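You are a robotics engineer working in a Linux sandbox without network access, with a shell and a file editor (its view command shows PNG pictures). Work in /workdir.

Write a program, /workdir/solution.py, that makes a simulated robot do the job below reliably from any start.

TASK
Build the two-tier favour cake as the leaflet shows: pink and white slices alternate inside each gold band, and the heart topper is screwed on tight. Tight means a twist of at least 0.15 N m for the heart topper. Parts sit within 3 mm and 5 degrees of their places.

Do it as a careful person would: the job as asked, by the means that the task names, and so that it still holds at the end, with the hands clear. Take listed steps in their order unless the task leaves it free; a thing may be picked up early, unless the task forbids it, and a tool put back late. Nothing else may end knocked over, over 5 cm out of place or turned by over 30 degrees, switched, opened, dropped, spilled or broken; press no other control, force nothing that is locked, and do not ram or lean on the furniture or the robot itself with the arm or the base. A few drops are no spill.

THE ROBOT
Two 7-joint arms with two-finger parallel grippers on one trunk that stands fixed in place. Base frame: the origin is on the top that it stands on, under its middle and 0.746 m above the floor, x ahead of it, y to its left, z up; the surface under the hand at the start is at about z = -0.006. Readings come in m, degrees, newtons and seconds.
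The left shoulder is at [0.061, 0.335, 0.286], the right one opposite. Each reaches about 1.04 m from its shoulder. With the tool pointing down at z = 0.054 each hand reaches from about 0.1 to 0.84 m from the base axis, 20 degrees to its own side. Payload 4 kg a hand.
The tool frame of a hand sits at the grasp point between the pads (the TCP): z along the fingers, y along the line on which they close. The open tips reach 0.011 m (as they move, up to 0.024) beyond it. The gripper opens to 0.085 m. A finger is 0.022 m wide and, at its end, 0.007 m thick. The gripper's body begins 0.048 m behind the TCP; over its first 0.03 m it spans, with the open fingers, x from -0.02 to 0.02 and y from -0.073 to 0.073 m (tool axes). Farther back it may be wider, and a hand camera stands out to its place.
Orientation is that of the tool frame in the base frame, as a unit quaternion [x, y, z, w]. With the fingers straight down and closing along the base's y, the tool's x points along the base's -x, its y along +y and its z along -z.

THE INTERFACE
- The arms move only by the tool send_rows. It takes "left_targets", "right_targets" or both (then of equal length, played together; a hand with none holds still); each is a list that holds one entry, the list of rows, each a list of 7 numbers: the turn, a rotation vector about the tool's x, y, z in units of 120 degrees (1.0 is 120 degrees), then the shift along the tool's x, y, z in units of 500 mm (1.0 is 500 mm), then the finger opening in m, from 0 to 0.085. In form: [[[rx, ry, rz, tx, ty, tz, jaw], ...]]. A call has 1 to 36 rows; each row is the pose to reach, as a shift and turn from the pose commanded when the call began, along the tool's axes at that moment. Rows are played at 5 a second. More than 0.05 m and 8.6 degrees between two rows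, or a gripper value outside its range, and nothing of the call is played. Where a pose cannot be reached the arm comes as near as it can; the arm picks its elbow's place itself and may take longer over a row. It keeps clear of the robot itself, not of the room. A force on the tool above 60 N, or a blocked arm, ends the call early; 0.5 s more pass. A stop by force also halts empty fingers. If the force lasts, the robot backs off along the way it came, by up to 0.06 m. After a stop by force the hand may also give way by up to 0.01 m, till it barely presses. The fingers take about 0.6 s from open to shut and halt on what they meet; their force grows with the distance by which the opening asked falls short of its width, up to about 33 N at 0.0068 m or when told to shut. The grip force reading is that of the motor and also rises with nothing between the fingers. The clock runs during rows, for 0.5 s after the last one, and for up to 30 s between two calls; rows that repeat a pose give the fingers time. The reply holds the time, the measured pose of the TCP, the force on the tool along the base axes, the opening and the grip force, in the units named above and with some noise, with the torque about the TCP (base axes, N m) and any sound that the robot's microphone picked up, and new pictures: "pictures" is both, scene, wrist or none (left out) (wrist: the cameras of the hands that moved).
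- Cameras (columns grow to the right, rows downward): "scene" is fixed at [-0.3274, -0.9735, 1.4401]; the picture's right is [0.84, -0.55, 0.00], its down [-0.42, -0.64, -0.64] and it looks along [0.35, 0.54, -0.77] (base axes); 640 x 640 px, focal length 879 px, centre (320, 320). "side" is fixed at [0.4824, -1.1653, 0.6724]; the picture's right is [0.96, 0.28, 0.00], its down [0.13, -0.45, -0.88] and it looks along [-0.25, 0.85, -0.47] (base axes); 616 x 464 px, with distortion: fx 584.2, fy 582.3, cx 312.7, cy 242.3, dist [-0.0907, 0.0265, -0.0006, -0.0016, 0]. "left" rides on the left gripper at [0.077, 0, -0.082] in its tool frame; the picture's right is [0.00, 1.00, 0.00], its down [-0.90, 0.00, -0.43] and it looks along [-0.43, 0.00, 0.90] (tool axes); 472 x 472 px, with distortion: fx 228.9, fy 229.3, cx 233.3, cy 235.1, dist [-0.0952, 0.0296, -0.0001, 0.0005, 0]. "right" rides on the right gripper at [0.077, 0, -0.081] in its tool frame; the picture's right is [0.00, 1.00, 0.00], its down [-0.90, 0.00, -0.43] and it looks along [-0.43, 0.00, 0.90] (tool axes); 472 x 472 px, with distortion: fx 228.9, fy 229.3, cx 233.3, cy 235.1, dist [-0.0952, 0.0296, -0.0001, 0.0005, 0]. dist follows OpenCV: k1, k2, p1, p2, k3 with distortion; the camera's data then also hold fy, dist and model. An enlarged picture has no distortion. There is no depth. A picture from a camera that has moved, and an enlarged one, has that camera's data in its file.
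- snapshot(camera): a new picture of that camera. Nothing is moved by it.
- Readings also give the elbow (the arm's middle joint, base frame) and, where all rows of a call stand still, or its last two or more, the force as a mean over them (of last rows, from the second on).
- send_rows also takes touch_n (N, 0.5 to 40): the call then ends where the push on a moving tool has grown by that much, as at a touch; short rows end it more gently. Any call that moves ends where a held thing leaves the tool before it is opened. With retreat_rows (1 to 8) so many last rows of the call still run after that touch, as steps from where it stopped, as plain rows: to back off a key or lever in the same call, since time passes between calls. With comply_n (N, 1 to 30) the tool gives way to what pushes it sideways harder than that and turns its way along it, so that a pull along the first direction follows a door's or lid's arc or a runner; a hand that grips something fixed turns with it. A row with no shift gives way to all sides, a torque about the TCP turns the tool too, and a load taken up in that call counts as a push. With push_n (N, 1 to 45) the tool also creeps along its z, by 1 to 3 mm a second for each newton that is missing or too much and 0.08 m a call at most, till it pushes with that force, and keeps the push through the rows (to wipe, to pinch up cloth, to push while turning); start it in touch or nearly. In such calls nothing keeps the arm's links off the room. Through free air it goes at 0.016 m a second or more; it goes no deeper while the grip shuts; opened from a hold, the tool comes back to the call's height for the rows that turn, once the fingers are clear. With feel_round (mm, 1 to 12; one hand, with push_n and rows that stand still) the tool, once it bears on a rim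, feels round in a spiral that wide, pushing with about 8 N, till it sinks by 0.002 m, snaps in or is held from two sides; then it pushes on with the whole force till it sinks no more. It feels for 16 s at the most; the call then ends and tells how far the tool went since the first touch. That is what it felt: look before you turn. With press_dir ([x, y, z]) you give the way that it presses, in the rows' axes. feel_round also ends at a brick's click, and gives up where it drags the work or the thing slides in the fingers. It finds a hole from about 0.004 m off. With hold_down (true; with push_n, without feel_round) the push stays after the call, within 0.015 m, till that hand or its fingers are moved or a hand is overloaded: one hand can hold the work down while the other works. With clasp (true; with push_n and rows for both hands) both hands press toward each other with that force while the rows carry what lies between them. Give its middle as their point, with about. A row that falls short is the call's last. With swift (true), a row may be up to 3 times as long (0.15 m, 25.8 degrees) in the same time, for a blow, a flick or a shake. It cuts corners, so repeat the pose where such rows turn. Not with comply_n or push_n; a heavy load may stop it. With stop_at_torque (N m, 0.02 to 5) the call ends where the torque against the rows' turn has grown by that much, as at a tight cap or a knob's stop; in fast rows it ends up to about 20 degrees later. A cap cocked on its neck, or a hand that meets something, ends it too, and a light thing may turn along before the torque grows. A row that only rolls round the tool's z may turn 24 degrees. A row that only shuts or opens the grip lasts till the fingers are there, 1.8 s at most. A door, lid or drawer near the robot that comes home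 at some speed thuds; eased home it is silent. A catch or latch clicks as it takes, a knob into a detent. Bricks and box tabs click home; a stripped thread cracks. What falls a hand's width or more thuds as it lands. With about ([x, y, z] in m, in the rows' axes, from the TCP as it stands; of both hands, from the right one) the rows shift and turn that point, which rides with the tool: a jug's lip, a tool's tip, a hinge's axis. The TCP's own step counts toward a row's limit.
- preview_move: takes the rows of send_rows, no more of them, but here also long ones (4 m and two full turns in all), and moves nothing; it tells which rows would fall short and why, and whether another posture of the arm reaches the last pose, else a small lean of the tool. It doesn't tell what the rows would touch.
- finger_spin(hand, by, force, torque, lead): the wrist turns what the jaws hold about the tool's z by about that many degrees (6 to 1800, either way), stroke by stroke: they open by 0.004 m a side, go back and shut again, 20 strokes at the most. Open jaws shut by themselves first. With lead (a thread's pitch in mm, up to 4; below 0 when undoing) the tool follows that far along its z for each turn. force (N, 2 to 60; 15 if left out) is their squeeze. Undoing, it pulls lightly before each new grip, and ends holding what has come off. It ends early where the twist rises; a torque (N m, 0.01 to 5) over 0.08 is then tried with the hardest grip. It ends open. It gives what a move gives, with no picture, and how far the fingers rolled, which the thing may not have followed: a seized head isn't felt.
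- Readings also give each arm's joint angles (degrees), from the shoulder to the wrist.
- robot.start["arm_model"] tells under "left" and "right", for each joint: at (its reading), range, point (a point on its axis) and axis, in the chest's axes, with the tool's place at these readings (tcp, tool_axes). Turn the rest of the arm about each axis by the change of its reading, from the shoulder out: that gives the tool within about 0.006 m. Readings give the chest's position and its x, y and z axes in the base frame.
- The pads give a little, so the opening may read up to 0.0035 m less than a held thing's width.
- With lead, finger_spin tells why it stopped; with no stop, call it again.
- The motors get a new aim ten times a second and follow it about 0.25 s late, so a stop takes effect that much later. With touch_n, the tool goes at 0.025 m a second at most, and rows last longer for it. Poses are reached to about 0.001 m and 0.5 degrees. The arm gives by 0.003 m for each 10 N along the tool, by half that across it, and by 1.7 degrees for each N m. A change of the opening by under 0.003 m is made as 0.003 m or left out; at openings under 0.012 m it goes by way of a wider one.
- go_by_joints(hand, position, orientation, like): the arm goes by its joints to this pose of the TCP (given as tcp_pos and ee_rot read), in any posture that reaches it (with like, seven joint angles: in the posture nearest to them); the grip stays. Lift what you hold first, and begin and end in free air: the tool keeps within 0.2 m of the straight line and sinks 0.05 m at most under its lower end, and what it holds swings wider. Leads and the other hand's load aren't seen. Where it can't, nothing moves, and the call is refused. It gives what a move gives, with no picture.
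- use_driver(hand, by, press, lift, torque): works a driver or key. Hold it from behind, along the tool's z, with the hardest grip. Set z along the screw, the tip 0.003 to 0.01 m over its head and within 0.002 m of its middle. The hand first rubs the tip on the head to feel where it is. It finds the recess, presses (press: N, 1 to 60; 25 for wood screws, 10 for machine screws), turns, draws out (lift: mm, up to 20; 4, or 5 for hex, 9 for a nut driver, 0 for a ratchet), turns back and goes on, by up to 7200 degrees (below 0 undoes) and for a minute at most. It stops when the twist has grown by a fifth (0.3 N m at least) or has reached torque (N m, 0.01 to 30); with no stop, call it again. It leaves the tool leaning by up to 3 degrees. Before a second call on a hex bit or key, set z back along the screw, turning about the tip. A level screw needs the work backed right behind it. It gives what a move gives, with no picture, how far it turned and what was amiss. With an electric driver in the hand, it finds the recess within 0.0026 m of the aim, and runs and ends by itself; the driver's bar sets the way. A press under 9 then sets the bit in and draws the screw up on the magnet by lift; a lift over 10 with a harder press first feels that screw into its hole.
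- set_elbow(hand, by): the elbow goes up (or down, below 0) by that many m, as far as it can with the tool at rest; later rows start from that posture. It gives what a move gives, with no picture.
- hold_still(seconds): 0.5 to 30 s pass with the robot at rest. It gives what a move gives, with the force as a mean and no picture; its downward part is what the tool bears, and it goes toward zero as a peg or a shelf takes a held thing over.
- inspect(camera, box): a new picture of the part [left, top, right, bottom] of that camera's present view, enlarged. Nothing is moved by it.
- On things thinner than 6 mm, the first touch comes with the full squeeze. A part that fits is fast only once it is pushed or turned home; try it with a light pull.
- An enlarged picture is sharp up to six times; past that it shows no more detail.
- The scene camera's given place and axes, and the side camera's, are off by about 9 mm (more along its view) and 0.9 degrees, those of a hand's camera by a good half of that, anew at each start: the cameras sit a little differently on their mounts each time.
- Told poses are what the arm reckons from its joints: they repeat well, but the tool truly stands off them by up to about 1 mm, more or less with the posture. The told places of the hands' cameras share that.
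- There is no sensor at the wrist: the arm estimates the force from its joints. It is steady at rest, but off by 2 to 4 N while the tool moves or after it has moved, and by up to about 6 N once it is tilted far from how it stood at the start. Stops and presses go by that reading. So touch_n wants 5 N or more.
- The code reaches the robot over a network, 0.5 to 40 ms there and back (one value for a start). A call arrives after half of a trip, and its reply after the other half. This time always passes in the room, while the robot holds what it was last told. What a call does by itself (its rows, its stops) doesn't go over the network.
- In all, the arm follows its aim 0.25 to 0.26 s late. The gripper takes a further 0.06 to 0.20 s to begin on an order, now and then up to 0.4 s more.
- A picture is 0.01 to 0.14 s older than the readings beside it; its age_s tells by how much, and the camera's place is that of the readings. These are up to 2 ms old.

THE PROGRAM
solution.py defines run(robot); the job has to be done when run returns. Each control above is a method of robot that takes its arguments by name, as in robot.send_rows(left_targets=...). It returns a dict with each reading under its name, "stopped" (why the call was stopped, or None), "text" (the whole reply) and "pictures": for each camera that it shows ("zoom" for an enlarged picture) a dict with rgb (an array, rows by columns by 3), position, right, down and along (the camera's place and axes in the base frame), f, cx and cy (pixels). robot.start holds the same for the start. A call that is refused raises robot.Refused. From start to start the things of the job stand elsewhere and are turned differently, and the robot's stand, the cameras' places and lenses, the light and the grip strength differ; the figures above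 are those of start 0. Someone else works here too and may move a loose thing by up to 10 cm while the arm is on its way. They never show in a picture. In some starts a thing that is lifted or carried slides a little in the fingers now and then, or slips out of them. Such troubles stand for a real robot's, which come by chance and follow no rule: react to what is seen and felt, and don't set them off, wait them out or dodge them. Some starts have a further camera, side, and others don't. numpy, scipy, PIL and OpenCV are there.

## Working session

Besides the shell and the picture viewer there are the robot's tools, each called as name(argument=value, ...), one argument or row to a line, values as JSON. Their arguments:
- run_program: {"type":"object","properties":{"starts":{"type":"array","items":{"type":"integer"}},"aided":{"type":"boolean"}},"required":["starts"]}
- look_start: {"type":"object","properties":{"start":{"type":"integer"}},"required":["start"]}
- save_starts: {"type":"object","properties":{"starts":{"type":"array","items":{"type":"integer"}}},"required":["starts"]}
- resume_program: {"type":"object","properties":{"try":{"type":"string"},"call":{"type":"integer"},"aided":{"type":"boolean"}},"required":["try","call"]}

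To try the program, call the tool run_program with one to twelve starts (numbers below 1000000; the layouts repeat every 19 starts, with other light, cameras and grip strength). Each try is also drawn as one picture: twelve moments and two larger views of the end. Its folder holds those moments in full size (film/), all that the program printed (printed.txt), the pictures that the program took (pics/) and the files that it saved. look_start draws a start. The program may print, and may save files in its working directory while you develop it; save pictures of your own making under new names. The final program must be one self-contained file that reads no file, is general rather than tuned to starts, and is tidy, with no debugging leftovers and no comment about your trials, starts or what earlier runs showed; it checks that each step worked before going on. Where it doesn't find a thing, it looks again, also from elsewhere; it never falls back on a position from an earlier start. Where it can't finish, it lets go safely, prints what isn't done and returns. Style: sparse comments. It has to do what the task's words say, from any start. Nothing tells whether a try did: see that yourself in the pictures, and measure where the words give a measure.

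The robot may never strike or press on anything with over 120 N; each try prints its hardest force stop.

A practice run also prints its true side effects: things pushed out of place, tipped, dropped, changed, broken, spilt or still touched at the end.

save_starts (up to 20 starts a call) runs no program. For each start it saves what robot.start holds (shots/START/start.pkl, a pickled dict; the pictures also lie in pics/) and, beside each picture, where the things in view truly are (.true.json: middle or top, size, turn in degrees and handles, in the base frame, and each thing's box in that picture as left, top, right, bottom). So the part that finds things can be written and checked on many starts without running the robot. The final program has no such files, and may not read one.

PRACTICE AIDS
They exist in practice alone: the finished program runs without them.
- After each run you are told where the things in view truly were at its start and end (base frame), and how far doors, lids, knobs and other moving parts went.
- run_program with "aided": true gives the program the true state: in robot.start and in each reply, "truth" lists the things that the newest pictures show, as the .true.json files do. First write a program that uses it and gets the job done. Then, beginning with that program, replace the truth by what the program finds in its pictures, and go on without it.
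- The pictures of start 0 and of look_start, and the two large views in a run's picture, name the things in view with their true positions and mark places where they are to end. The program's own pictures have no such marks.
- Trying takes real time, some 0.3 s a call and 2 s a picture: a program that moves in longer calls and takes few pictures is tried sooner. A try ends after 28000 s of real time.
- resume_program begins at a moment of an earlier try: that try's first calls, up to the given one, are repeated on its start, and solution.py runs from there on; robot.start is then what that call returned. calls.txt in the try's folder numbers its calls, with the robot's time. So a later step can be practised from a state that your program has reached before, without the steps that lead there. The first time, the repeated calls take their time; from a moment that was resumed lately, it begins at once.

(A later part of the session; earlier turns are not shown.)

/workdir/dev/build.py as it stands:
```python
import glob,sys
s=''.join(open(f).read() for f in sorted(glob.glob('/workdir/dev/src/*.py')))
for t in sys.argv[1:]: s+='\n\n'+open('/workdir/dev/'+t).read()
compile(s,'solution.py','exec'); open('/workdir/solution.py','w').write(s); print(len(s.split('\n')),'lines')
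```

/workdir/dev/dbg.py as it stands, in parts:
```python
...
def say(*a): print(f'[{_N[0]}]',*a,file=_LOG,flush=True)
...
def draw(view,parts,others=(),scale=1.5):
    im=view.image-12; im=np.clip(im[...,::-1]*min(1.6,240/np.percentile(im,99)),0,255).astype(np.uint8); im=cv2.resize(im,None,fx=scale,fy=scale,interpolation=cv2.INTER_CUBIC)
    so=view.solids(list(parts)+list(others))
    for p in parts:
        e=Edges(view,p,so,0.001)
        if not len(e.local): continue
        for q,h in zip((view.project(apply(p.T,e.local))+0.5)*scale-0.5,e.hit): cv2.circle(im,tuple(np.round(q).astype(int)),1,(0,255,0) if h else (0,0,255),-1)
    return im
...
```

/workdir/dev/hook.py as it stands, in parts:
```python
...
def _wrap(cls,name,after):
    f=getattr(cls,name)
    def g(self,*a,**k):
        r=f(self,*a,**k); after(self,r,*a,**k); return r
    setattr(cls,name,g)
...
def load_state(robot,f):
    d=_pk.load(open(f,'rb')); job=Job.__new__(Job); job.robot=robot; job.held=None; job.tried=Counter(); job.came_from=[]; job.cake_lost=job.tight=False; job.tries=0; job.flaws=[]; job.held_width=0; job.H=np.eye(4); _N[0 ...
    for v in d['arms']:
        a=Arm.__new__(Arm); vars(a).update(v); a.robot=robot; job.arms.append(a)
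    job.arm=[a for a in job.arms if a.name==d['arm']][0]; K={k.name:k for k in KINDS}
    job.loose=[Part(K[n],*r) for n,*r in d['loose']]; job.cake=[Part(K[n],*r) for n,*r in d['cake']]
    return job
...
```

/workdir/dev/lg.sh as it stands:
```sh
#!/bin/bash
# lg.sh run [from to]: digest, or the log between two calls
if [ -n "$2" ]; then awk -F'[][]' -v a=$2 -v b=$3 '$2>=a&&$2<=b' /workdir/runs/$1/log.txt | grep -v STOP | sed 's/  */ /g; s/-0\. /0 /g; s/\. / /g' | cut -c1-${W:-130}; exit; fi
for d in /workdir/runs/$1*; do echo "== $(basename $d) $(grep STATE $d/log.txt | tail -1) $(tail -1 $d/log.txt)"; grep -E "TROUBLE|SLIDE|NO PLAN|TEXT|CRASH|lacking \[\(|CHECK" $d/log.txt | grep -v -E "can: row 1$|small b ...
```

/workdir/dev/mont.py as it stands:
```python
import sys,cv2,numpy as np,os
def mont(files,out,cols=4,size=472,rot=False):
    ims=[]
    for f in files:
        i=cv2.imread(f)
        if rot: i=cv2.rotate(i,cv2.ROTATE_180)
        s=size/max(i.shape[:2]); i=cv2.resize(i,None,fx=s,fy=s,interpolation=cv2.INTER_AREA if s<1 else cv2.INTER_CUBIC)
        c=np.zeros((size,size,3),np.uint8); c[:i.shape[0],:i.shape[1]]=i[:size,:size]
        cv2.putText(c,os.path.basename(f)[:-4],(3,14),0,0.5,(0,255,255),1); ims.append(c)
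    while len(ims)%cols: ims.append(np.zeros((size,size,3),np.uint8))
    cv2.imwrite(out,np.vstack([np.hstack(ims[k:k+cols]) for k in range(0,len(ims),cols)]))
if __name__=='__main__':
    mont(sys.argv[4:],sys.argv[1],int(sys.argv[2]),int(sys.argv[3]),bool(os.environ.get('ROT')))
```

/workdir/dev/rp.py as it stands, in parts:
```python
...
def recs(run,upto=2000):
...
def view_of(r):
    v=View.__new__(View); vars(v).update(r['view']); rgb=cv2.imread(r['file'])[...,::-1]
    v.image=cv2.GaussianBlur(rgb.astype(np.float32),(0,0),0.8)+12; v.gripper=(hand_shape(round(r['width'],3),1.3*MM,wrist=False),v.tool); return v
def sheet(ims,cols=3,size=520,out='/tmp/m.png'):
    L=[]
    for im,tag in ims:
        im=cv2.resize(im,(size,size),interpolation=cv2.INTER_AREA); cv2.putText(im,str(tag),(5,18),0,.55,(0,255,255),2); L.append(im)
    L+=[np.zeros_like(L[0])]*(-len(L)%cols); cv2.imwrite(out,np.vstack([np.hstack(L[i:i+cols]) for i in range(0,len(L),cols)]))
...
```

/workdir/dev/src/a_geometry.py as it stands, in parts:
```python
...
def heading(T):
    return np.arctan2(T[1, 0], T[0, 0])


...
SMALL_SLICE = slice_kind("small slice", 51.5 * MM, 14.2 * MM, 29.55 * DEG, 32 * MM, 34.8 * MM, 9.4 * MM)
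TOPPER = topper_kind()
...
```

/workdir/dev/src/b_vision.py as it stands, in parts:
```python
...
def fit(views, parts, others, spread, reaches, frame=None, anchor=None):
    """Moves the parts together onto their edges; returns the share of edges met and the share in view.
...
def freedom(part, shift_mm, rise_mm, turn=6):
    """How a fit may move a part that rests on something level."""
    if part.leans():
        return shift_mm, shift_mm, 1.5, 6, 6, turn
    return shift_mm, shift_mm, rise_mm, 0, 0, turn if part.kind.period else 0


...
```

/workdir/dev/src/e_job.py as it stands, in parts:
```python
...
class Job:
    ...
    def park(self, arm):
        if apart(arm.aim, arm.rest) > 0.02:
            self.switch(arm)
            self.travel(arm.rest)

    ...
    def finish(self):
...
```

```bash
cd /workdir/dev; python - <<'E'
s=open('lg.sh').read().replace('small band.*SLIDE','SLIDE|NO PLAN red'); open('lg.sh','w').write(s)
E
W=130 ./lg.sh 027_start26 163 196 | grep -E "held|measure |PLAN|seated"; cat > t.py <<'E'
exec(open('rp.py').read())
ims=[]
for r in recs('027_start26',142):
    if r['n'] in (132,134,141):
        v=view_of(r); p=r['part']
        if r['n']==132: fit([v],[p],r['others'],freedom(p,4,.8),(4,4,2,1.5,1,1))
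        ims.append((draw(v,[p]),r['n']))
for run in ('027_start28','027_start35'):
  R=[r for r in recs(run) if r['who']=='place_cake'][-1]; v=view_of(R); ims.append((draw(v,R['parts'],R['others']),R['n']))
fs=sorted(glob.glob('/workdir/runs/027_start28/film/*')); print(fs[-3:])
sheet(ims,3,600)
E
OMP_NUM_THREADS=1 python t.py
```

```text
[167] held pink large slice d [-1.1 -0.1 1.8] [ 0.1 -0.4 -0.3] m 0.75 s 0.63 SLIDE
[173] PLAN pink large slice left from [368.6 406.6] to [259.5 106.9 10.5] 90 facing -22 tilt 0 cost 0.4
[176] measure pink large slice at [368 407.5 -7.1] d [-0.6 0.9 -0.6] [ 0 0 -0.2] m 0.96 s 1.00
[178] measure pink large slice at [367.8 407.6 -6.9] d [-0.2 0.1 0.2] [ 0 0 -0.] m 0.93 s 0.79
[182] held pink large slice d [-0.2 -1.4 -0.3] [ 0.2 0 -0.2] m 0.81 s 0.68 
[184] held pink large slice d [-0.1 0.1 0.2] [ 0.1 0 0 ] m 0.94 s 0.68 
[192] measure pink large slice at [259.3 107.5 10.5] d [ 0.2 -0.1 -0.1] [ 0 0 0.1] m 0.95 s 0.97
[192] seated pink large slice [-0.1 -0.2 -0.1] [0 0 0.1]
[193] PLAN pink large slice left from [279.8 307.8] to [313.1 53.7 10.5] 0 facing 0 tilt -10 cost 0.2
[196] measure pink large slice at [279.2 308 -7.3] d [-0.6 0.1 -0.8] [0 0 -0.] m 0.97 s 1.00
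['/workdir/runs/027_start28/film/09_689s.png', '/workdir/runs/027_start28/film/10_955s.png', '/workdir/runs/027_start28/film/11_1014s.png']
```

View /tmp/m.png

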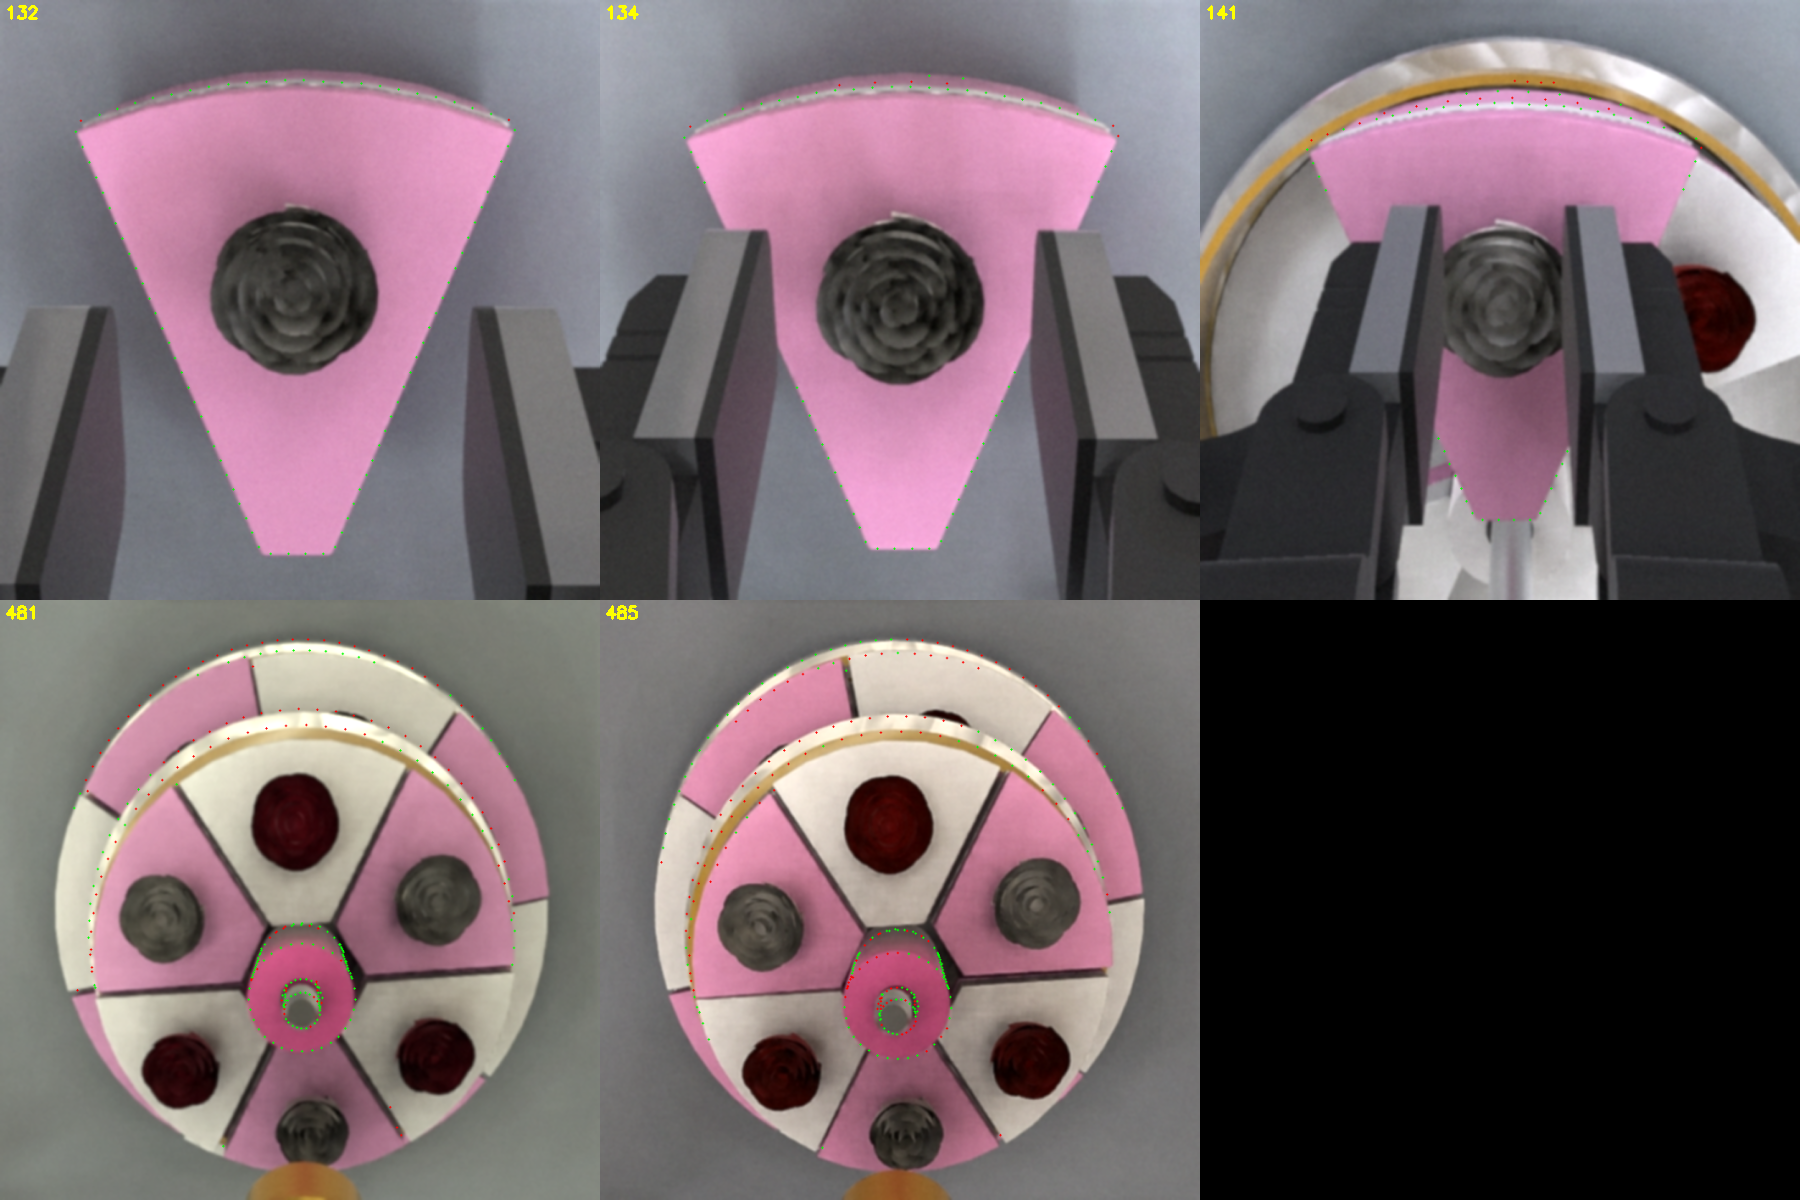

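```bash
cd /workdir/dev; cat > x.py <<'E'
def _run(robot):
    job=load_state(robot,'/workdir/runs/027_start28/state458.pkl')
    def watch(s,r,*a,**k):
        t=robot.r.snapshot(camera='scene')['truth']; t=t if isinstance(t,list) else list(t.values())[0]
        d={x['name']:x for x in t if 'name' in x}
        if _N[0]<464: say('TRUTH0',str(t)[:600], list(d))
        try: say('TRUTH',*[np.array(d[n]['middle'])*1e3 for n in ('small gold band','silver tier plate','large gold band')])
        except Exception as e: say('TRUTH?',e)
    _wrap(Arm,'play',watch)
    job.finish(); job.park(job.arm)
E
python build.py dbg.py hook.py x.py; sed -n '456,461p' ../runs/027_start28/calls.txt | cut -c1-100
```

```text
1775 lines
456 796.6 s send_rows
457 798.0 s send_rows
458 798.0 s inspect
459 798.1 s preview_move
460 798.1 s preview_move
461 798.1 s preview_move
```

resume_program(
  try="027_start28",
  call=458,
  aided=true,
)

```text
start 28: the program ran to its end; ended at 986 s after 147 calls; force stops 0; side effects: none; picture: runs/028_start28/film.png
truly, at the start (base frame, m): cake board middle [0.26, 0.06, 0.073], turned -95.0 degrees; long white pillar middle [0.357, -0.286, 0.03], turned -109.0 degrees; large gold band middle [0.396, -0.157, 0.007], turned -94.0 degrees; silver tier plate middle [0.439, 0.062, 0.008], turned -94.0 degrees; short pink pillar middle [0.298, -0.341, 0.015], turned -98.0 degrees; small gold band middle [0.383, -0.173, 0.006], turned -101.0 degrees; large pink cake slice middle [0.112, 0.168, 0.026], turned -76.0 degrees; large white cake slice middle [0.177, 0.436, 0.026], turned -69.0 degrees; large pink cake slice middle [0.221, 0.244, 0.026], turned -72.0 degrees; large white cake slice middle [0.426, 0.199,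 0.026], turned -106.0 degrees; large pink cake slice middle [0.306, 0.426, 0.026], turned -86.0 degrees; large white cake slice middle [0.291, 0.338, 0.026], turned -88.0 degrees; large pink cake slice middle [0.426, 0.283, 0.026], turned -96.0 degrees; large white cake slice middle [0.395, 0.401, 0.026], turned -101.0 degrees; small pink cake slice middle [0.134, -0.126, 0.021], turned -99.0 degrees; small white cake slice middle [0.106, 0.025, 0.021], turned -67.0 degrees
truly, at the end (base frame, m): cake board middle [0.262, 0.06, 0.073], turned -99.0 degrees; long white pillar middle [0.262, 0.059, 0.047], turned -113.0 degrees; large gold band middle [0.263, 0.06, 0.02], turned 22.0 degrees; silver tier plate middle [0.262, 0.06, 0.091], turned 51.0 degrees; short pink pillar middle [0.262, 0.06, 0.12], turned -148.0 degrees; small gold band middle [0.263, 0.06, 0.093], turned 23.0 degrees; large pink cake slice middle [0.268, 0.107, 0.043], turned -6.0 degrees; large white cake slice middle [0.227, 0.029, 0.043], turned 130.0 degrees; large pink cake slice middle [0.258, 0.013, 0.043], turned 176.0 degrees; large white cake slice middle [0.299, 0.089, 0.043], turned -50.0 degrees; large pink cake slice middle [0.31, 0.055, 0.043], turned -95.0 degrees; large white cake slice middle [0.293, 0.024, 0.043], turned -139.0 degrees; large pink cake slice middle [0.216, 0.063, 0.043], turned 86.0 degrees; large white cake slice middle [0.232, 0.096, 0.043], turned 40.0 degrees; small pink cake slice middle [0.244, 0.032, 0.111], turned 146.0 degrees; small white cake slice middle [0.282, 0.087, 0.111], turned -34.0 degrees
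```

```bash
cd /workdir/dev; grep -E "TRUTH|twist|guarded True" ../runs/028_start28/log.txt | sed 's/  */ /g' | cut -c1-150 | awk '{k=$0; sub(/^\[[0-9]+\]/,"",k); if(k!=p) print; p=k}' | head -70; grep twist ../runs/027_start28/log.txt | sed 's/  */ /g'; grep twist ../runs/027_start35/log.txt | sed 's/  */ /g'
```

```text
[469] TRUTH? 'middle'
[486] guarded True err [-0.2 -0.3 9.2] [ 0.8 -1.3 -1.1]
[486] TRUTH? 'middle'
[489] guarded True err [ 0.2 -0. 9.1] [ 0.5 -0.6 -1.3]
[489] TRUTH? 'middle'
[492] guarded True err [-0.5 0.7 1.8] [-0.8 0.1 0.5]
[492] TRUTH? 'middle'
[494] twist 180 False tw -69.8 M -0.07 F [-3.2 0.6 12.9] w 5.9
[496] TRUTH? 'middle'
[505] twist 180 False tw -69.9 M 0.04 F [-0.9 -0.3 11.8] w 5.9
[508] TRUTH? 'middle'
[513] twist 180 False tw -69.6 M 0.08 F [-3.2 1.1 12.2] w 5.9
[516] TRUTH? 'middle'
[521] twist 180 False tw -69.6 M -0.04 F [-3. -0.3 11.6] w 5.9
[524] TRUTH? 'middle'
[529] twist 180 False tw -70.1 M 0.05 F [-3.5 0.8 13. ] w 5.9
[532] TRUTH? 'middle'
[537] twist 180 False tw -70.1 M -0.07 F [-3.2 2.3 14.4] w 5.9
[540] TRUTH? 'middle'
[544] guarded True err [-0.2 -0.2 -0.7] [-2.9 0.2 -1.5]
[544] TRUTH? 'middle'
[544] twist 180 True tw -37.9 M -0.10 F [-2.9 0.2 -1.5] w 5.9
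[545] TRUTH? 'middle'
[545] twist 1 False tw -38.7 M 0.29 F [-5.3 2.3 12.3] w 5.9
[546] TRUTH? 'middle'
[546] twist 1 False tw -39.8 M 0.28 F [-5.6 3.1 15.3] w 6.2
[547] TRUTH? 'middle'
[547] twist 1 False tw -41.2 M 0.19 F [-5.2 2.7 15.7] w 6.2
[548] TRUTH? 'middle'
[548] twist 1 False tw -42.4 M 0.32 F [-4.2 1. 11.2] w 6.2
[549] guarded True err [-0. 0.1 0. ] [-1. 0.4 1.3]
[549] TRUTH? 'middle'
[549] twist 47 True tw -49.7 M 0.15 F [-1. 0.4 1.3] w 5.9
[550] TRUTH? 'middle'
[550] twist 1 False tw -50.4 M 0.32 F [-3.8 2.7 16. ] w 5.9
[551] TRUTH? 'middle'
[551] twist 1 False tw -51.2 M 0.44 F [-4.3 1.1 12.4] w 6.2
[552] TRUTH? 'middle'
[552] twist 1 False tw -52.4 M 0.59 F [-5. 1.1 13.4] w 6.6
[553] TRUTH? 'middle'
[553] twist 1 False tw -53.5 M 0.59 F [-4.6 1. 13.1] w 6.6
[555] TRUTH? 'middle'
[509] twist 180 False tw -70.1 M -0.02 F [-5.1 1.1 14.4] w 5.9
[519] twist 180 True tw -36.3 M 0.10 F [-1.3 -1. -0.2] w 5.9
[520] twist 1 False tw -37.4 M 0.08 F [-3.1 1.7 12.6] w 5.9
[521] twist 1 False tw -38.5 M 0.06 F [-2.9 1.8 12.6] w 5.9
[522] twist 1 False tw -39.9 M 0.06 F [-3. 1.9 12.3] w 5.9
[523] twist 1 False tw -41.1 M 0.05 F [-3.5 1.8 12.5] w 5.9
[524] twist 49 False tw -90.0 M -0.12 F [-1.3 2.3 12.1] w 5.9
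[532] twist 180 False tw -89.9 M 0.09 F [-2.6 1.4 12.8] w 5.9
[540] twist 180 False tw -89.2 M 0.03 F [-4.1 -1.3 12.4] w 5.9
[548] twist 180 False tw -89.0 M 0.08 F [-2.7 1.8 13.2] w 5.9
[556] twist 180 False tw -88.9 M -0.07 F [-3.6 1.3 11.8] w 5.9
[563] twist 180 True tw -20.3 M 0.00 F [-1.7 -0.6 1.3] w 5.9
[564] twist 1 False tw -21.2 M 0.19 F [-3.9 1.4 13. ] w 5.9
[565] twist 1 False tw -22.2 M 0.22 F [-4.1 1.3 13.4] w 5.9
[566] twist 1 False tw -23.4 M 0.20 F [-4. 1.4 13.8] w 5.9
[567] twist 1 False tw -24.8 M 0.30 F [-4.1 2.1 14. ] w 5.9
[568] twist 65 True tw -36.4 M -0.27 F [-1.5 -0.8 -0.8] w 5.9
[569] twist 1 False tw -37.2 M 0.16 F [-4. 0.7 10.8] w 5.9
[570] twist 1 False tw -38.2 M 0.23 F [-4.8 2.7 16.7] w 6.2
[571] twist 1 False tw -39.0 M 0.27 F [-3.5 0.8 6.4] w 6.2
[572] twist 1 False tw -40.6 M 0.38 F [-3.4 1.2 10.4] w 6.2
[516] twist 180 False tw -69.8 M -0.03 F [-2.1 1.1 13. ] w 6.0
[527] twist 180 False tw -69.9 M -0.14 F [-4.2 2. 15. ] w 6.0
[535] twist 180 False tw -69.3 M -0.04 F [-4. 2.3 14.2] w 6.0
[543] twist 180 False tw -68.9 M -0.10 F [-0.8 1.6 14. ] w 6.0
[551] twist 180 False tw -68.5 M -0.02 F [-3. 2.7 14.1] w 6.0
[559] twist 180 False tw -67.7 M -0.17 F [-0.9 2.4 11.7] w 6.0
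[566] twist 180 True tw -33.3 M -0.11 F [ 0. 0.4 -0.8] w 6.0
[567] twist 1 False tw -34.0 M -0.01 F [-2.5 3.3 13.4] w 6.0
[568] twist 1 False tw -35.6 M 0.13 F [-2.4 3.5 12.7] w 6.4
[569] twist 1 False tw -36.6 M 0.26 F [-2. 3.6 13.6] w 6.4
[570] twist 1 False tw -37.7 M 0.32 F [-1.7 3.3 13.6] w 6.4
```

```bash
cd /workdir/dev; f=$(ls ../shots/*/pics/*scene.true.json | head -1); head -c 500 $f; cat truth.py | head -20
```

```text
{"time_s": 0.0, "things": [{"name": "cake board", "centre": [0.271, -0.012, 0.07], "size": [0.184, 0.184, 0.153], "yaw": -93.0, "tilt": 0, "foot_top_z": [-0.006, 0.147], "box": [266, 309, 355, 393]}, {"name": "long white pillar", "centre": [0.398, -0.397, 0.027], "size": [0.024, 0.024, 0.066], "yaw": -64.0, "tilt": 0, "foot_top_z": [-0.006, 0.06], "box": [470, 439, 487, 468]}, {"name": "large gold band", "centre": [0.394, -0.233, 0.004], "size": [0.169, 0.169, 0.02], "yaw": -93.0, "tilt": 0, "foimport json,glob
def things(s):
    out=[]
    for f in sorted(glob.glob(f'/workdir/shots/{s}/pics/*.true.json')):
        for t in json.load(open(f))['things']:
            if not any(o['name']==t['name'] and o['centre']==t['centre'] for o in out): out.append(t)
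    return out
if __name__=='__main__':
    import pickle
    for s in range(19):
        d=pickle.load(open(f'/workdir/shots/{s}/start.pkl','rb'))
        print('START',s,d['left_tcp_pos'],d['right_tcp_pos'],list(d['pictures']), d['chest position'])
        for t in sorted(things(s),key=lambda t:t['name']):
            print('  ',t['name'],t['centre'],t['size'],t['yaw'],t['tilt'],t['foot_top_z'],{k:v for k,v in t.items() if k not in('name','centre','size','yaw','tilt','foot_top_z','box')} or '')
```

```bash
cd /workdir/dev; cat > x.py <<'E'
def _run(robot):
    job=load_state(robot,'/workdir/runs/027_start28/state458.pkl')
    def watch(s,r,*a,**k):
        t=robot.r.snapshot(camera='scene')['truth']
        d={x['name']:x for x in t if 'name' in x}
        try: say('TRUTH',*[(np.array(d[n]['centre'])*1e3,d[n]['tilt']) for n in ('small gold band','silver tier plate','large gold band')])
        except Exception as e: say('TRUTH?',e)
    _wrap(Arm,'play',watch)
    job.finish(); job.park(job.arm)
E
python build.py dbg.py hook.py x.py; R=../runs/027_start28; ls $R/pics | tail -22 | tr '\n' ' '; python mont.py /tmp/m.png 5 380 $(ls $R/pics/*_zoom.png | tail -7) $(ls ../runs/027_start35/pics/*_zoom.png | tail -7)
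```

```text
1774 lines
522_zoom.json 522_zoom.png 525_zoom.json 525_zoom.png 526_zoom.json 526_zoom.png 528_zoom.json 528_zoom.png 559_zoom.json 559_zoom.png 562_zoom.json 562_zoom.png 575_zoom.json 575_zoom.png 583_zoom.json 583_zoom.png 591_zoom.json 591_zoom.png 600_zoom.json 600_zoom.png 608_zoom.json 608_zoom.png 
```

View /tmp/m.png

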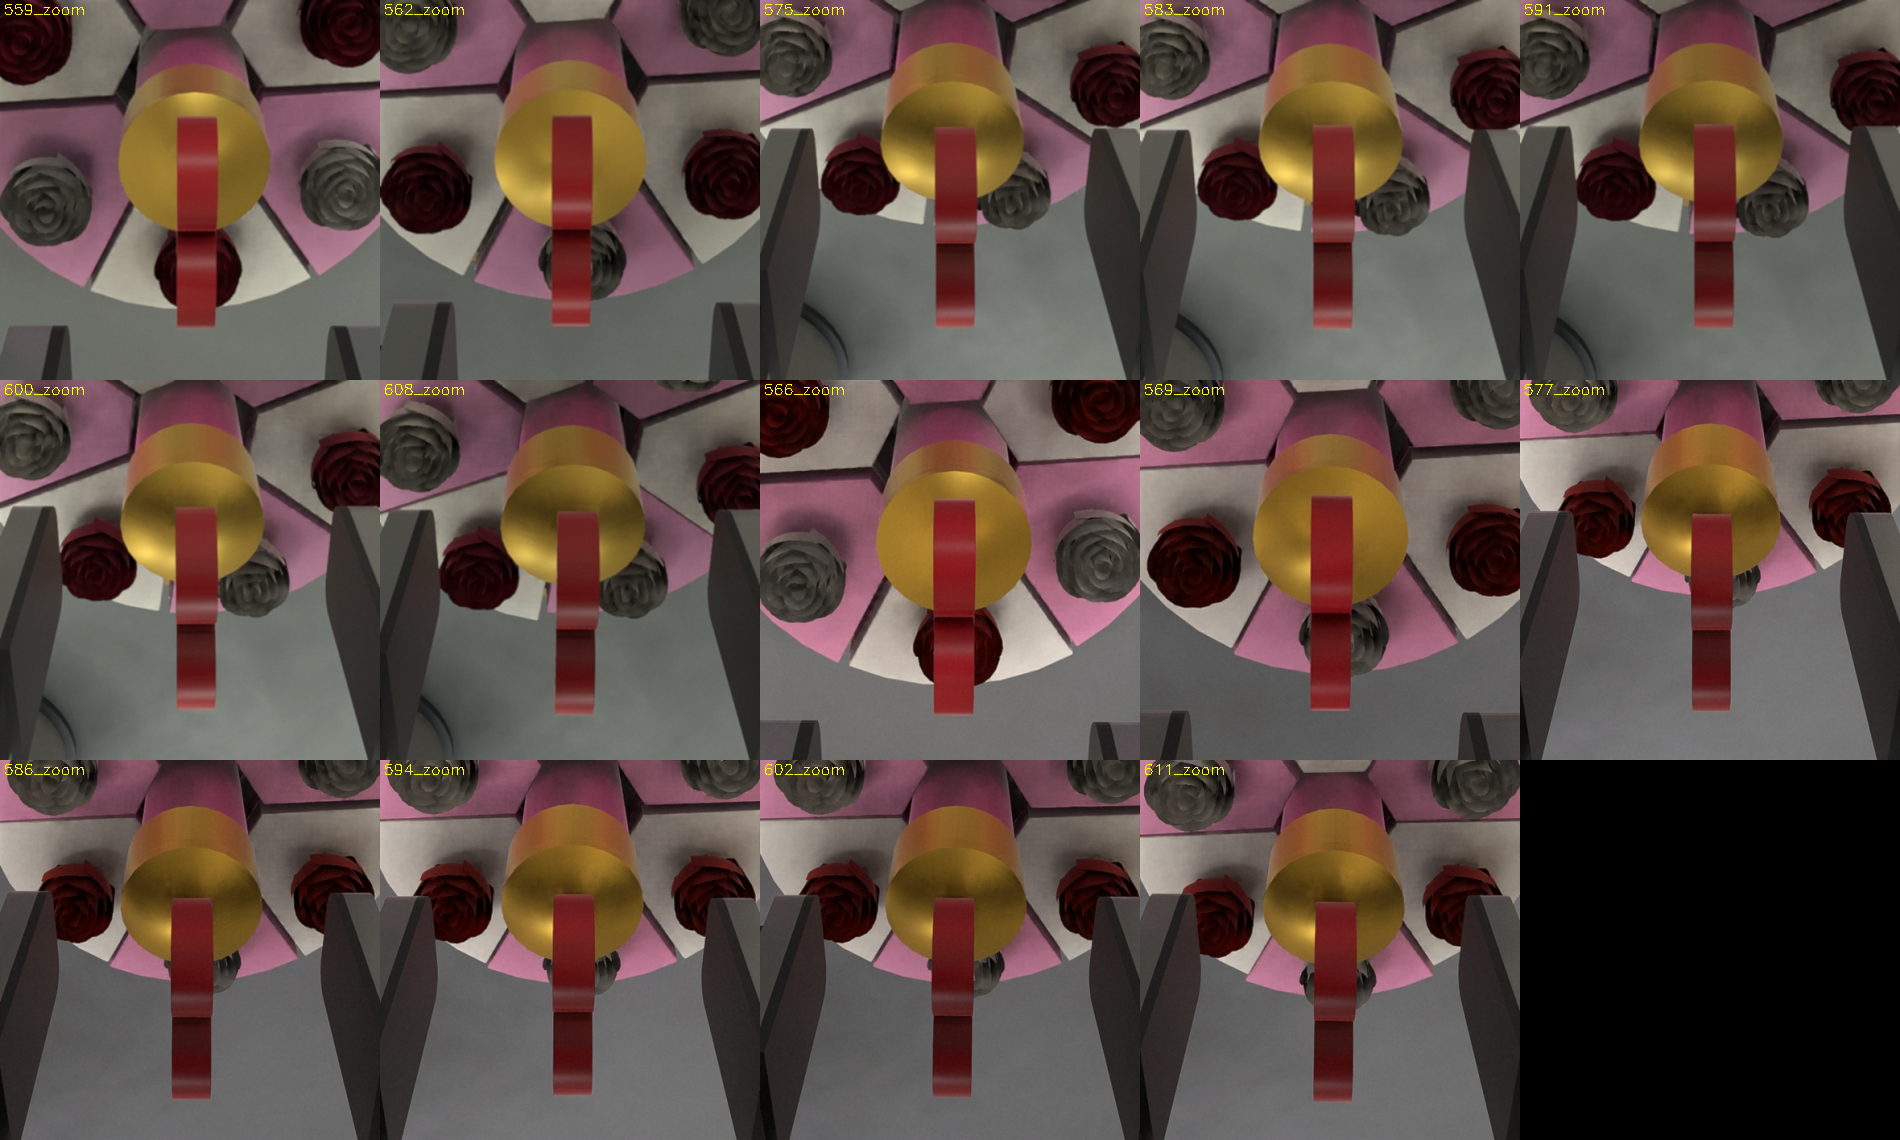

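resume_program(
  try="027_start28",
  call=458,
  aided=true,
)

```text
start 28: the program ran to its end; ended at 1002 s after 177 calls; force stops 0; side effects: none; picture: runs/029_start28/film.png
truly, at the start (base frame, m): cake board middle [0.26, 0.06, 0.073], turned -95.0 degrees; long white pillar middle [0.357, -0.286, 0.03], turned -109.0 degrees; large gold band middle [0.396, -0.157, 0.007], turned -94.0 degrees; silver tier plate middle [0.439, 0.062, 0.008], turned -94.0 degrees; short pink pillar middle [0.298, -0.341, 0.015], turned -98.0 degrees; small gold band middle [0.383, -0.173, 0.006], turned -101.0 degrees; large pink cake slice middle [0.112, 0.168, 0.026], turned -76.0 degrees; large white cake slice middle [0.177, 0.436, 0.026], turned -69.0 degrees; large pink cake slice middle [0.221, 0.244, 0.026], turned -72.0 degrees; large white cake slice middle [0.426, 0.199, 0.026], turned -106.0 degrees; large pink cake slice middle [0.306, 0.426, 0.026], turned -86.0 degrees; large white cake slice middle [0.291, 0.338, 0.026], turned -88.0 degrees; large pink cake slice middle [0.426, 0.283, 0.026], turned -96.0 degrees; large white cake slice middle [0.395, 0.401, 0.026], turned -101.0 degrees; small pink cake slice middle [0.134, -0.126, 0.021], turned -99.0 degrees; small white cake slice middle [0.106, 0.025, 0.021], turned -67.0 degrees
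truly, at the end (base frame, m): cake board middle [0.262, 0.06, 0.073], turned -90.0 degrees; large gold band middle [0.262, 0.06, 0.02], turned 31.0 degrees; silver tier plate middle [0.262, 0.06, 0.091], turned 60.0 degrees; short pink pillar middle [0.262, 0.06, 0.12], turned -139.0 degrees; small gold band middle [0.262, 0.06, 0.093], turned 32.0 degrees; large pink cake slice middle [0.259, 0.107, 0.043], turned 4.0 degrees; large white cake slice middle [0.232, 0.023, 0.043], turned 140.0 degrees; large white cake slice middle [0.293, 0.095, 0.043], turned -40.0 degrees; large pink cake slice middle [0.309, 0.063, 0.043], turned -85.0 degrees; large white cake slice middle [0.298, 0.029, 0.043], turned -130.0 degrees; large pink cake slice middle [0.216, 0.056, 0.043], turned 95.0 degrees; large white cake slice middle [0.227, 0.091, 0.043], turned 49.0 degrees; small pink cake slice middle [0.248, 0.03, 0.111], turned 154.0 degrees; small white cake slice middle [0.277, 0.089, 0.111], turned -25.0 degrees; small pink cake slice middle [0.295, 0.063, 0.111], turned -86.0 degrees; small white cake slice middle [0.229, 0.058, 0.111], turned 94.0 degrees
```

```bash
cd /workdir/dev; grep -E "TRUTH|twist|guarded True" ../runs/029_start28/log.txt | sed 's/  */ /g; s/array//g' | cut -c1-150 | awk '{k=$0; sub(/^\[[0-9]+\]/,"",k); if(k!=p) print; if(k~/TRUTH/) p=k}' | head -50
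```

```text
[469] TRUTH (([261., 59., 93.]), 0) (([261., 59., 91.]), 0) (([261., 60., 20.]), 0)
[486] guarded True err [0.3 0.2 9.1] [ 0.6 0.1 -0.5]
[489] guarded True err [-0.3 0.7 8.7] [ 0.7 0.3 -1.1]
[492] guarded True err [-0. -0. 8.6] [ 0.2 -0.1 -0.8]
[495] guarded True err [-0.1 0. 8.9] [ 0.2 0.2 -0.2]
[498] guarded True err [-0.1 0.3 9.4] [0.4 0.7 0.5]
[501] guarded True err [-0. 0. 9.4] [ 0.5 0.2 -0.4]
[504] guarded True err [ 0.6 -0.3 9.5] [ 0.7 -0.4 -0.7]
[507] guarded True err [-1. 0.2 1.6] [-1. -0.7 -0.4]
[507] TRUTH (([261., 60., 93.]), 0) (([260., 60., 91.]), 0) (([261., 60., 20.]), 0)
[509] TRUTH (([261., 59., 93.]), 0) (([261., 60., 91.]), 0) (([261., 60., 20.]), 0)
[509] twist 180 False tw -69.6 M 0.00 F [-3.1 1.1 13.3] w 5.9
[520] TRUTH (([261., 59., 93.]), 0) (([261., 59., 91.]), 0) (([261., 60., 20.]), 0)
[520] twist 180 False tw -69.5 M 0.06 F [-3.1 2.9 12.9] w 5.9
[528] TRUTH (([261., 59., 93.]), 0) (([261., 59., 91.]), 0) (([261., 59., 20.]), 0)
[528] twist 180 False tw -69.7 M -0.06 F [-2.8 -0.4 12. ] w 5.9
[536] twist 180 False tw -69.9 M -0.12 F [-2.4 -0.1 11.7] w 5.9
[544] TRUTH (([262., 59., 93.]), 0) (([261., 59., 91.]), 0) (([261., 59., 20.]), 0)
[544] twist 180 False tw -70.4 M -0.13 F [-5. -0.5 12.3] w 5.9
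[552] TRUTH (([262., 59., 93.]), 0) (([262., 59., 91.]), 0) (([262., 59., 20.]), 0)
[552] twist 180 False tw -70.5 M -0.04 F [-4.6 2. 14.6] w 5.9
[559] guarded True err [-0.8 0. -0.4] [-1.1 -0.5 -1.5]
[559] TRUTH (([262., 59., 93.]), 0) (([261., 59., 91.]), 0) (([261., 59., 20.]), 0)
[559] twist 180 True tw -28.2 M -0.32 F [-1.1 -0.5 -1.5] w 5.9
[560] TRUTH (([262., 59., 92.]), 0) (([261., 59., 91.]), 0) (([261., 59., 20.]), 0)
[560] twist 1 False tw -28.9 M 0.07 F [-3. 1.5 10.7] w 5.9
[561] TRUTH (([262., 59., 92.]), 0) (([261., 59., 91.]), 0) (([262., 59., 20.]), 0)
[561] twist 1 False tw -29.9 M 0.23 F [-4.1 2.1 13.8] w 5.9
[562] twist 1 False tw -31.0 M 0.36 F [-3.5 0.9 11.6] w 6.2
[563] twist 1 False tw -32.5 M 0.12 F [-4. 2.2 15. ] w 5.9
[564] guarded True err [0.1 0.7 0.2] [-0.2 -0.9 -0.1]
[564] TRUTH (([262., 60., 93.]), 0) (([261., 60., 91.]), 0) (([262., 60., 20.]), 0)
[564] twist 57 True tw -34.7 M -0.33 F [-0.2 -0.9 -0.1] w 5.9
[565] TRUTH (([262., 60., 92.]), 0) (([262., 60., 91.]), 0) (([262., 60., 20.]), 0)
[565] twist 1 False tw -35.3 M 0.14 F [-2.8 1.8 14.7] w 5.9
[566] twist 1 False tw -36.2 M 0.37 F [-3.3 1.8 14.1] w 5.9
[567] twist 1 False tw -37.3 M 0.46 F [-3.6 1.4 15.4] w 6.2
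[568] twist 1 False tw -38.8 M 0.47 F [-4. 2.6 19.1] w 6.2
[570] TRUTH (([262., 60., 93.]), 0) (([262., 60., 91.]), 0) (([262., 60., 20.]), 0)
```

```bash
cd /workdir/dev; cat > t.py <<'E'
exec(open('rp.py').read())
for run in sys.argv[1:]:
  print(run)
  for r in recs(run):
    if r['part'].kind is TOPPER and r['who']=='measure' and r['part'].T[2,3]>0.1:
        v=view_of(r); out=[]; top=r['part']; fit([v],[top],r['others'],freedom(top,3,.8),(3,3,2,1.5,1,1))
        for p in sorted([p for p in r['others'] if p.kind is SMALL_SLICE],key=lambda p:heading(p.T)):
            q=replace(p); m,s=fit([v],[q],[o for o in r['others'] if o is not p]+[top],freedom(p,2,.05,3),(2.5,2,1.5,1,1))
            out.append('%5.1f %5.1f'%tuple((q.T-p.T)[:2,3]*1e3) if s>0.3 else ' '*11)
        print(r['n'],top.T[:3,3]*1e3,'|'.join(out))
E
OMP_NUM_THREADS=1 python t.py 027_start28 027_start35 027_start31;  W=130 ./lg.sh 027_start28 549 580 | grep -v twist; grep -E "^(55[0-9]|57[0-9]) " ../runs/027_start28/joints.txt
```

```text
027_start28
513 [260.6  58.2 142.3]            |           |  0.2   0.1|  0.1  -0.7| -0.1   0.1|           
516 [261.1  58.7 142.8]   0.4  -0.1| -0.1  -0.9|           |           |           |  0.3  -0.0
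528 [261.3  58.8 141.8]            |  0.2  -0.4|           |           |           |           
536 [261.8  58.7 141.3]            |  0.5  -0.6|           |           |           |           
544 [261.9  58.2 140.5]            |  0.8  -0.3|           |           |           |           
552 [261.8  58.1 139.7]            |  0.8  -0.3|           |           |           |           
560 [261.7  57.9 138.6]            |           |           |           |           |           
027_start35
520 [248.2  79.9 138.2]            |           |           |  0.1   0.2|  0.3  -0.2|           
523 [248.3  81.2 138.6]            | -0.4   0.6| -0.8   0.1|           |           |           
531 [248.3  80.8 137.1]            |           | -0.6  -0.1|           |           |           
539 [248.5  80.6 136.6]            |           | -0.5  -0.5|           |           |           
547 [248.4  80.5 135.9]            |           |           |           |           |           
555 [248.5  80.4 135.2]            |           |           |           |           |           
563 [248.9  79.8 134.4]            | -0.4  -2.4| -1.7  -0.4|           |           |           
027_start31
498 [277.9 -59.6 138.2]   0.4   0.4|           |           |           |           |  0.2   0.6
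501 [276.6 -60.3 138. ]            |  0.5  -0.5|  0.3  -0.3|           |           |           
509 [276.6 -60.4 137.2]            |           |           |           |           |           
517 [276.5 -60.  136.4]            |           |           |           |           |           
525 [276.5 -59.9 135.8]            |           |           |           |           |           
533 [276.6 -59.7 135.3]            |           |           |           |           |           
541 [276.6 -59.7 134.5]            |           |           |           |           |           
[549] jaws 48.0 47.6 0.1 [-0.8 -0.8 0.3]
[552] measure red heart topper at [261.8 58.1 139.7] d [0.7 0.5 0 ] [0 0 0.2] m 1.00 s 0.96
[554] jaws 0.0 5.9 31.8 [-0.7 -1.5 -1.6]
[557] jaws 48.0 48.4 0.1 [-1.2 -0.6 -1.3]
[560] measure red heart topper at [261.7 57.9 138.6] d [0.4 0 0.1] [0 0 -0.3] m 0.91 s 0.96
[562] jaws 0.0 5.9 31.6 [-0.7 0.4 -1.7]
[563] guarded True err [-0.3 0.1 -0.7] [-1.7 -0.6 1.3]
[568] guarded True err [-0.4 0 0.2] [-1.5 -0.8 -0.8]
[573] jaws 11.2 10.9 0.0 [ 0 -1.2 -0.6]
[575] CHECK tight
[576] END
[576] real 1578 cpu 86
550 left [0.262, 0.0585, 0.1855] [111.4, 36.2, 88.6, 118.0, -40.1, 67.4, -12.3]
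551 left [0.2624, 0.0586, 0.1855] [111.7, 44.1, 96.8, 118.3, -46.2, 74.6, -33.8]
553 left [0.2619, 0.0587, 0.1903] [111.6, 43.7, 97.1, 117.6, -45.6, 75.6, -34.6]
554 left [0.2621, 0.0585, 0.1902] [111.6, 43.7, 97.1, 117.6, -45.7, 75.6, -34.6]
555 left [0.262, 0.0579, 0.1893] [91.8, 16.0, 48.4, 117.1, -15.4, 53.2, 84.3]
556 left [0.2621, 0.0579, 0.1892] [86.2, 15.0, 41.3, 116.8, -13.2, 52.9, 104.8]
557 left [0.262, 0.0581, 0.1892] [86.0, 14.8, 41.2, 117.0, -13.2, 52.7, 105.0]
558 left [0.2628, 0.0585, 0.1839] [110.8, 35.8, 87.8, 118.2, -40.2, 66.9, -12.4]
559 left [0.2625, 0.0585, 0.1844] [111.1, 43.8, 96.0, 118.2, -46.3, 74.6, -34.2]
570 left [0.2624, 0.0582, 0.1878] [96.7, 18.0, 55.5, 117.1, -18.5, 54.3, 60.3]
571 left [0.2625, 0.0583, 0.1879] [96.3, 17.9, 55.1, 117.1, -18.5, 54.2, 61.2]
572 left [0.2628, 0.0582, 0.1877] [95.9, 17.8, 54.6, 117.1, -18.2, 54.1, 62.4]
573 left [0.2628, 0.0583, 0.188] [96.0, 17.7, 54.5, 117.2, -18.0, 54.0, 62.2]
574 left [0.2628, 0.058, 0.2037] [96.6, 16.1, 54.8, 115.2, -16.0, 57.1, 61.0]
575 left [0.2626, 0.0584, 0.2434] [99.0, 11.8, 55.5, 110.6, -11.2, 63.7, 56.0]
576 left [0.3328, 0.5988, 0.3008] [11.4, 23.5, 79.8, 96.8, -23.3, 79.6, 72.3]
```

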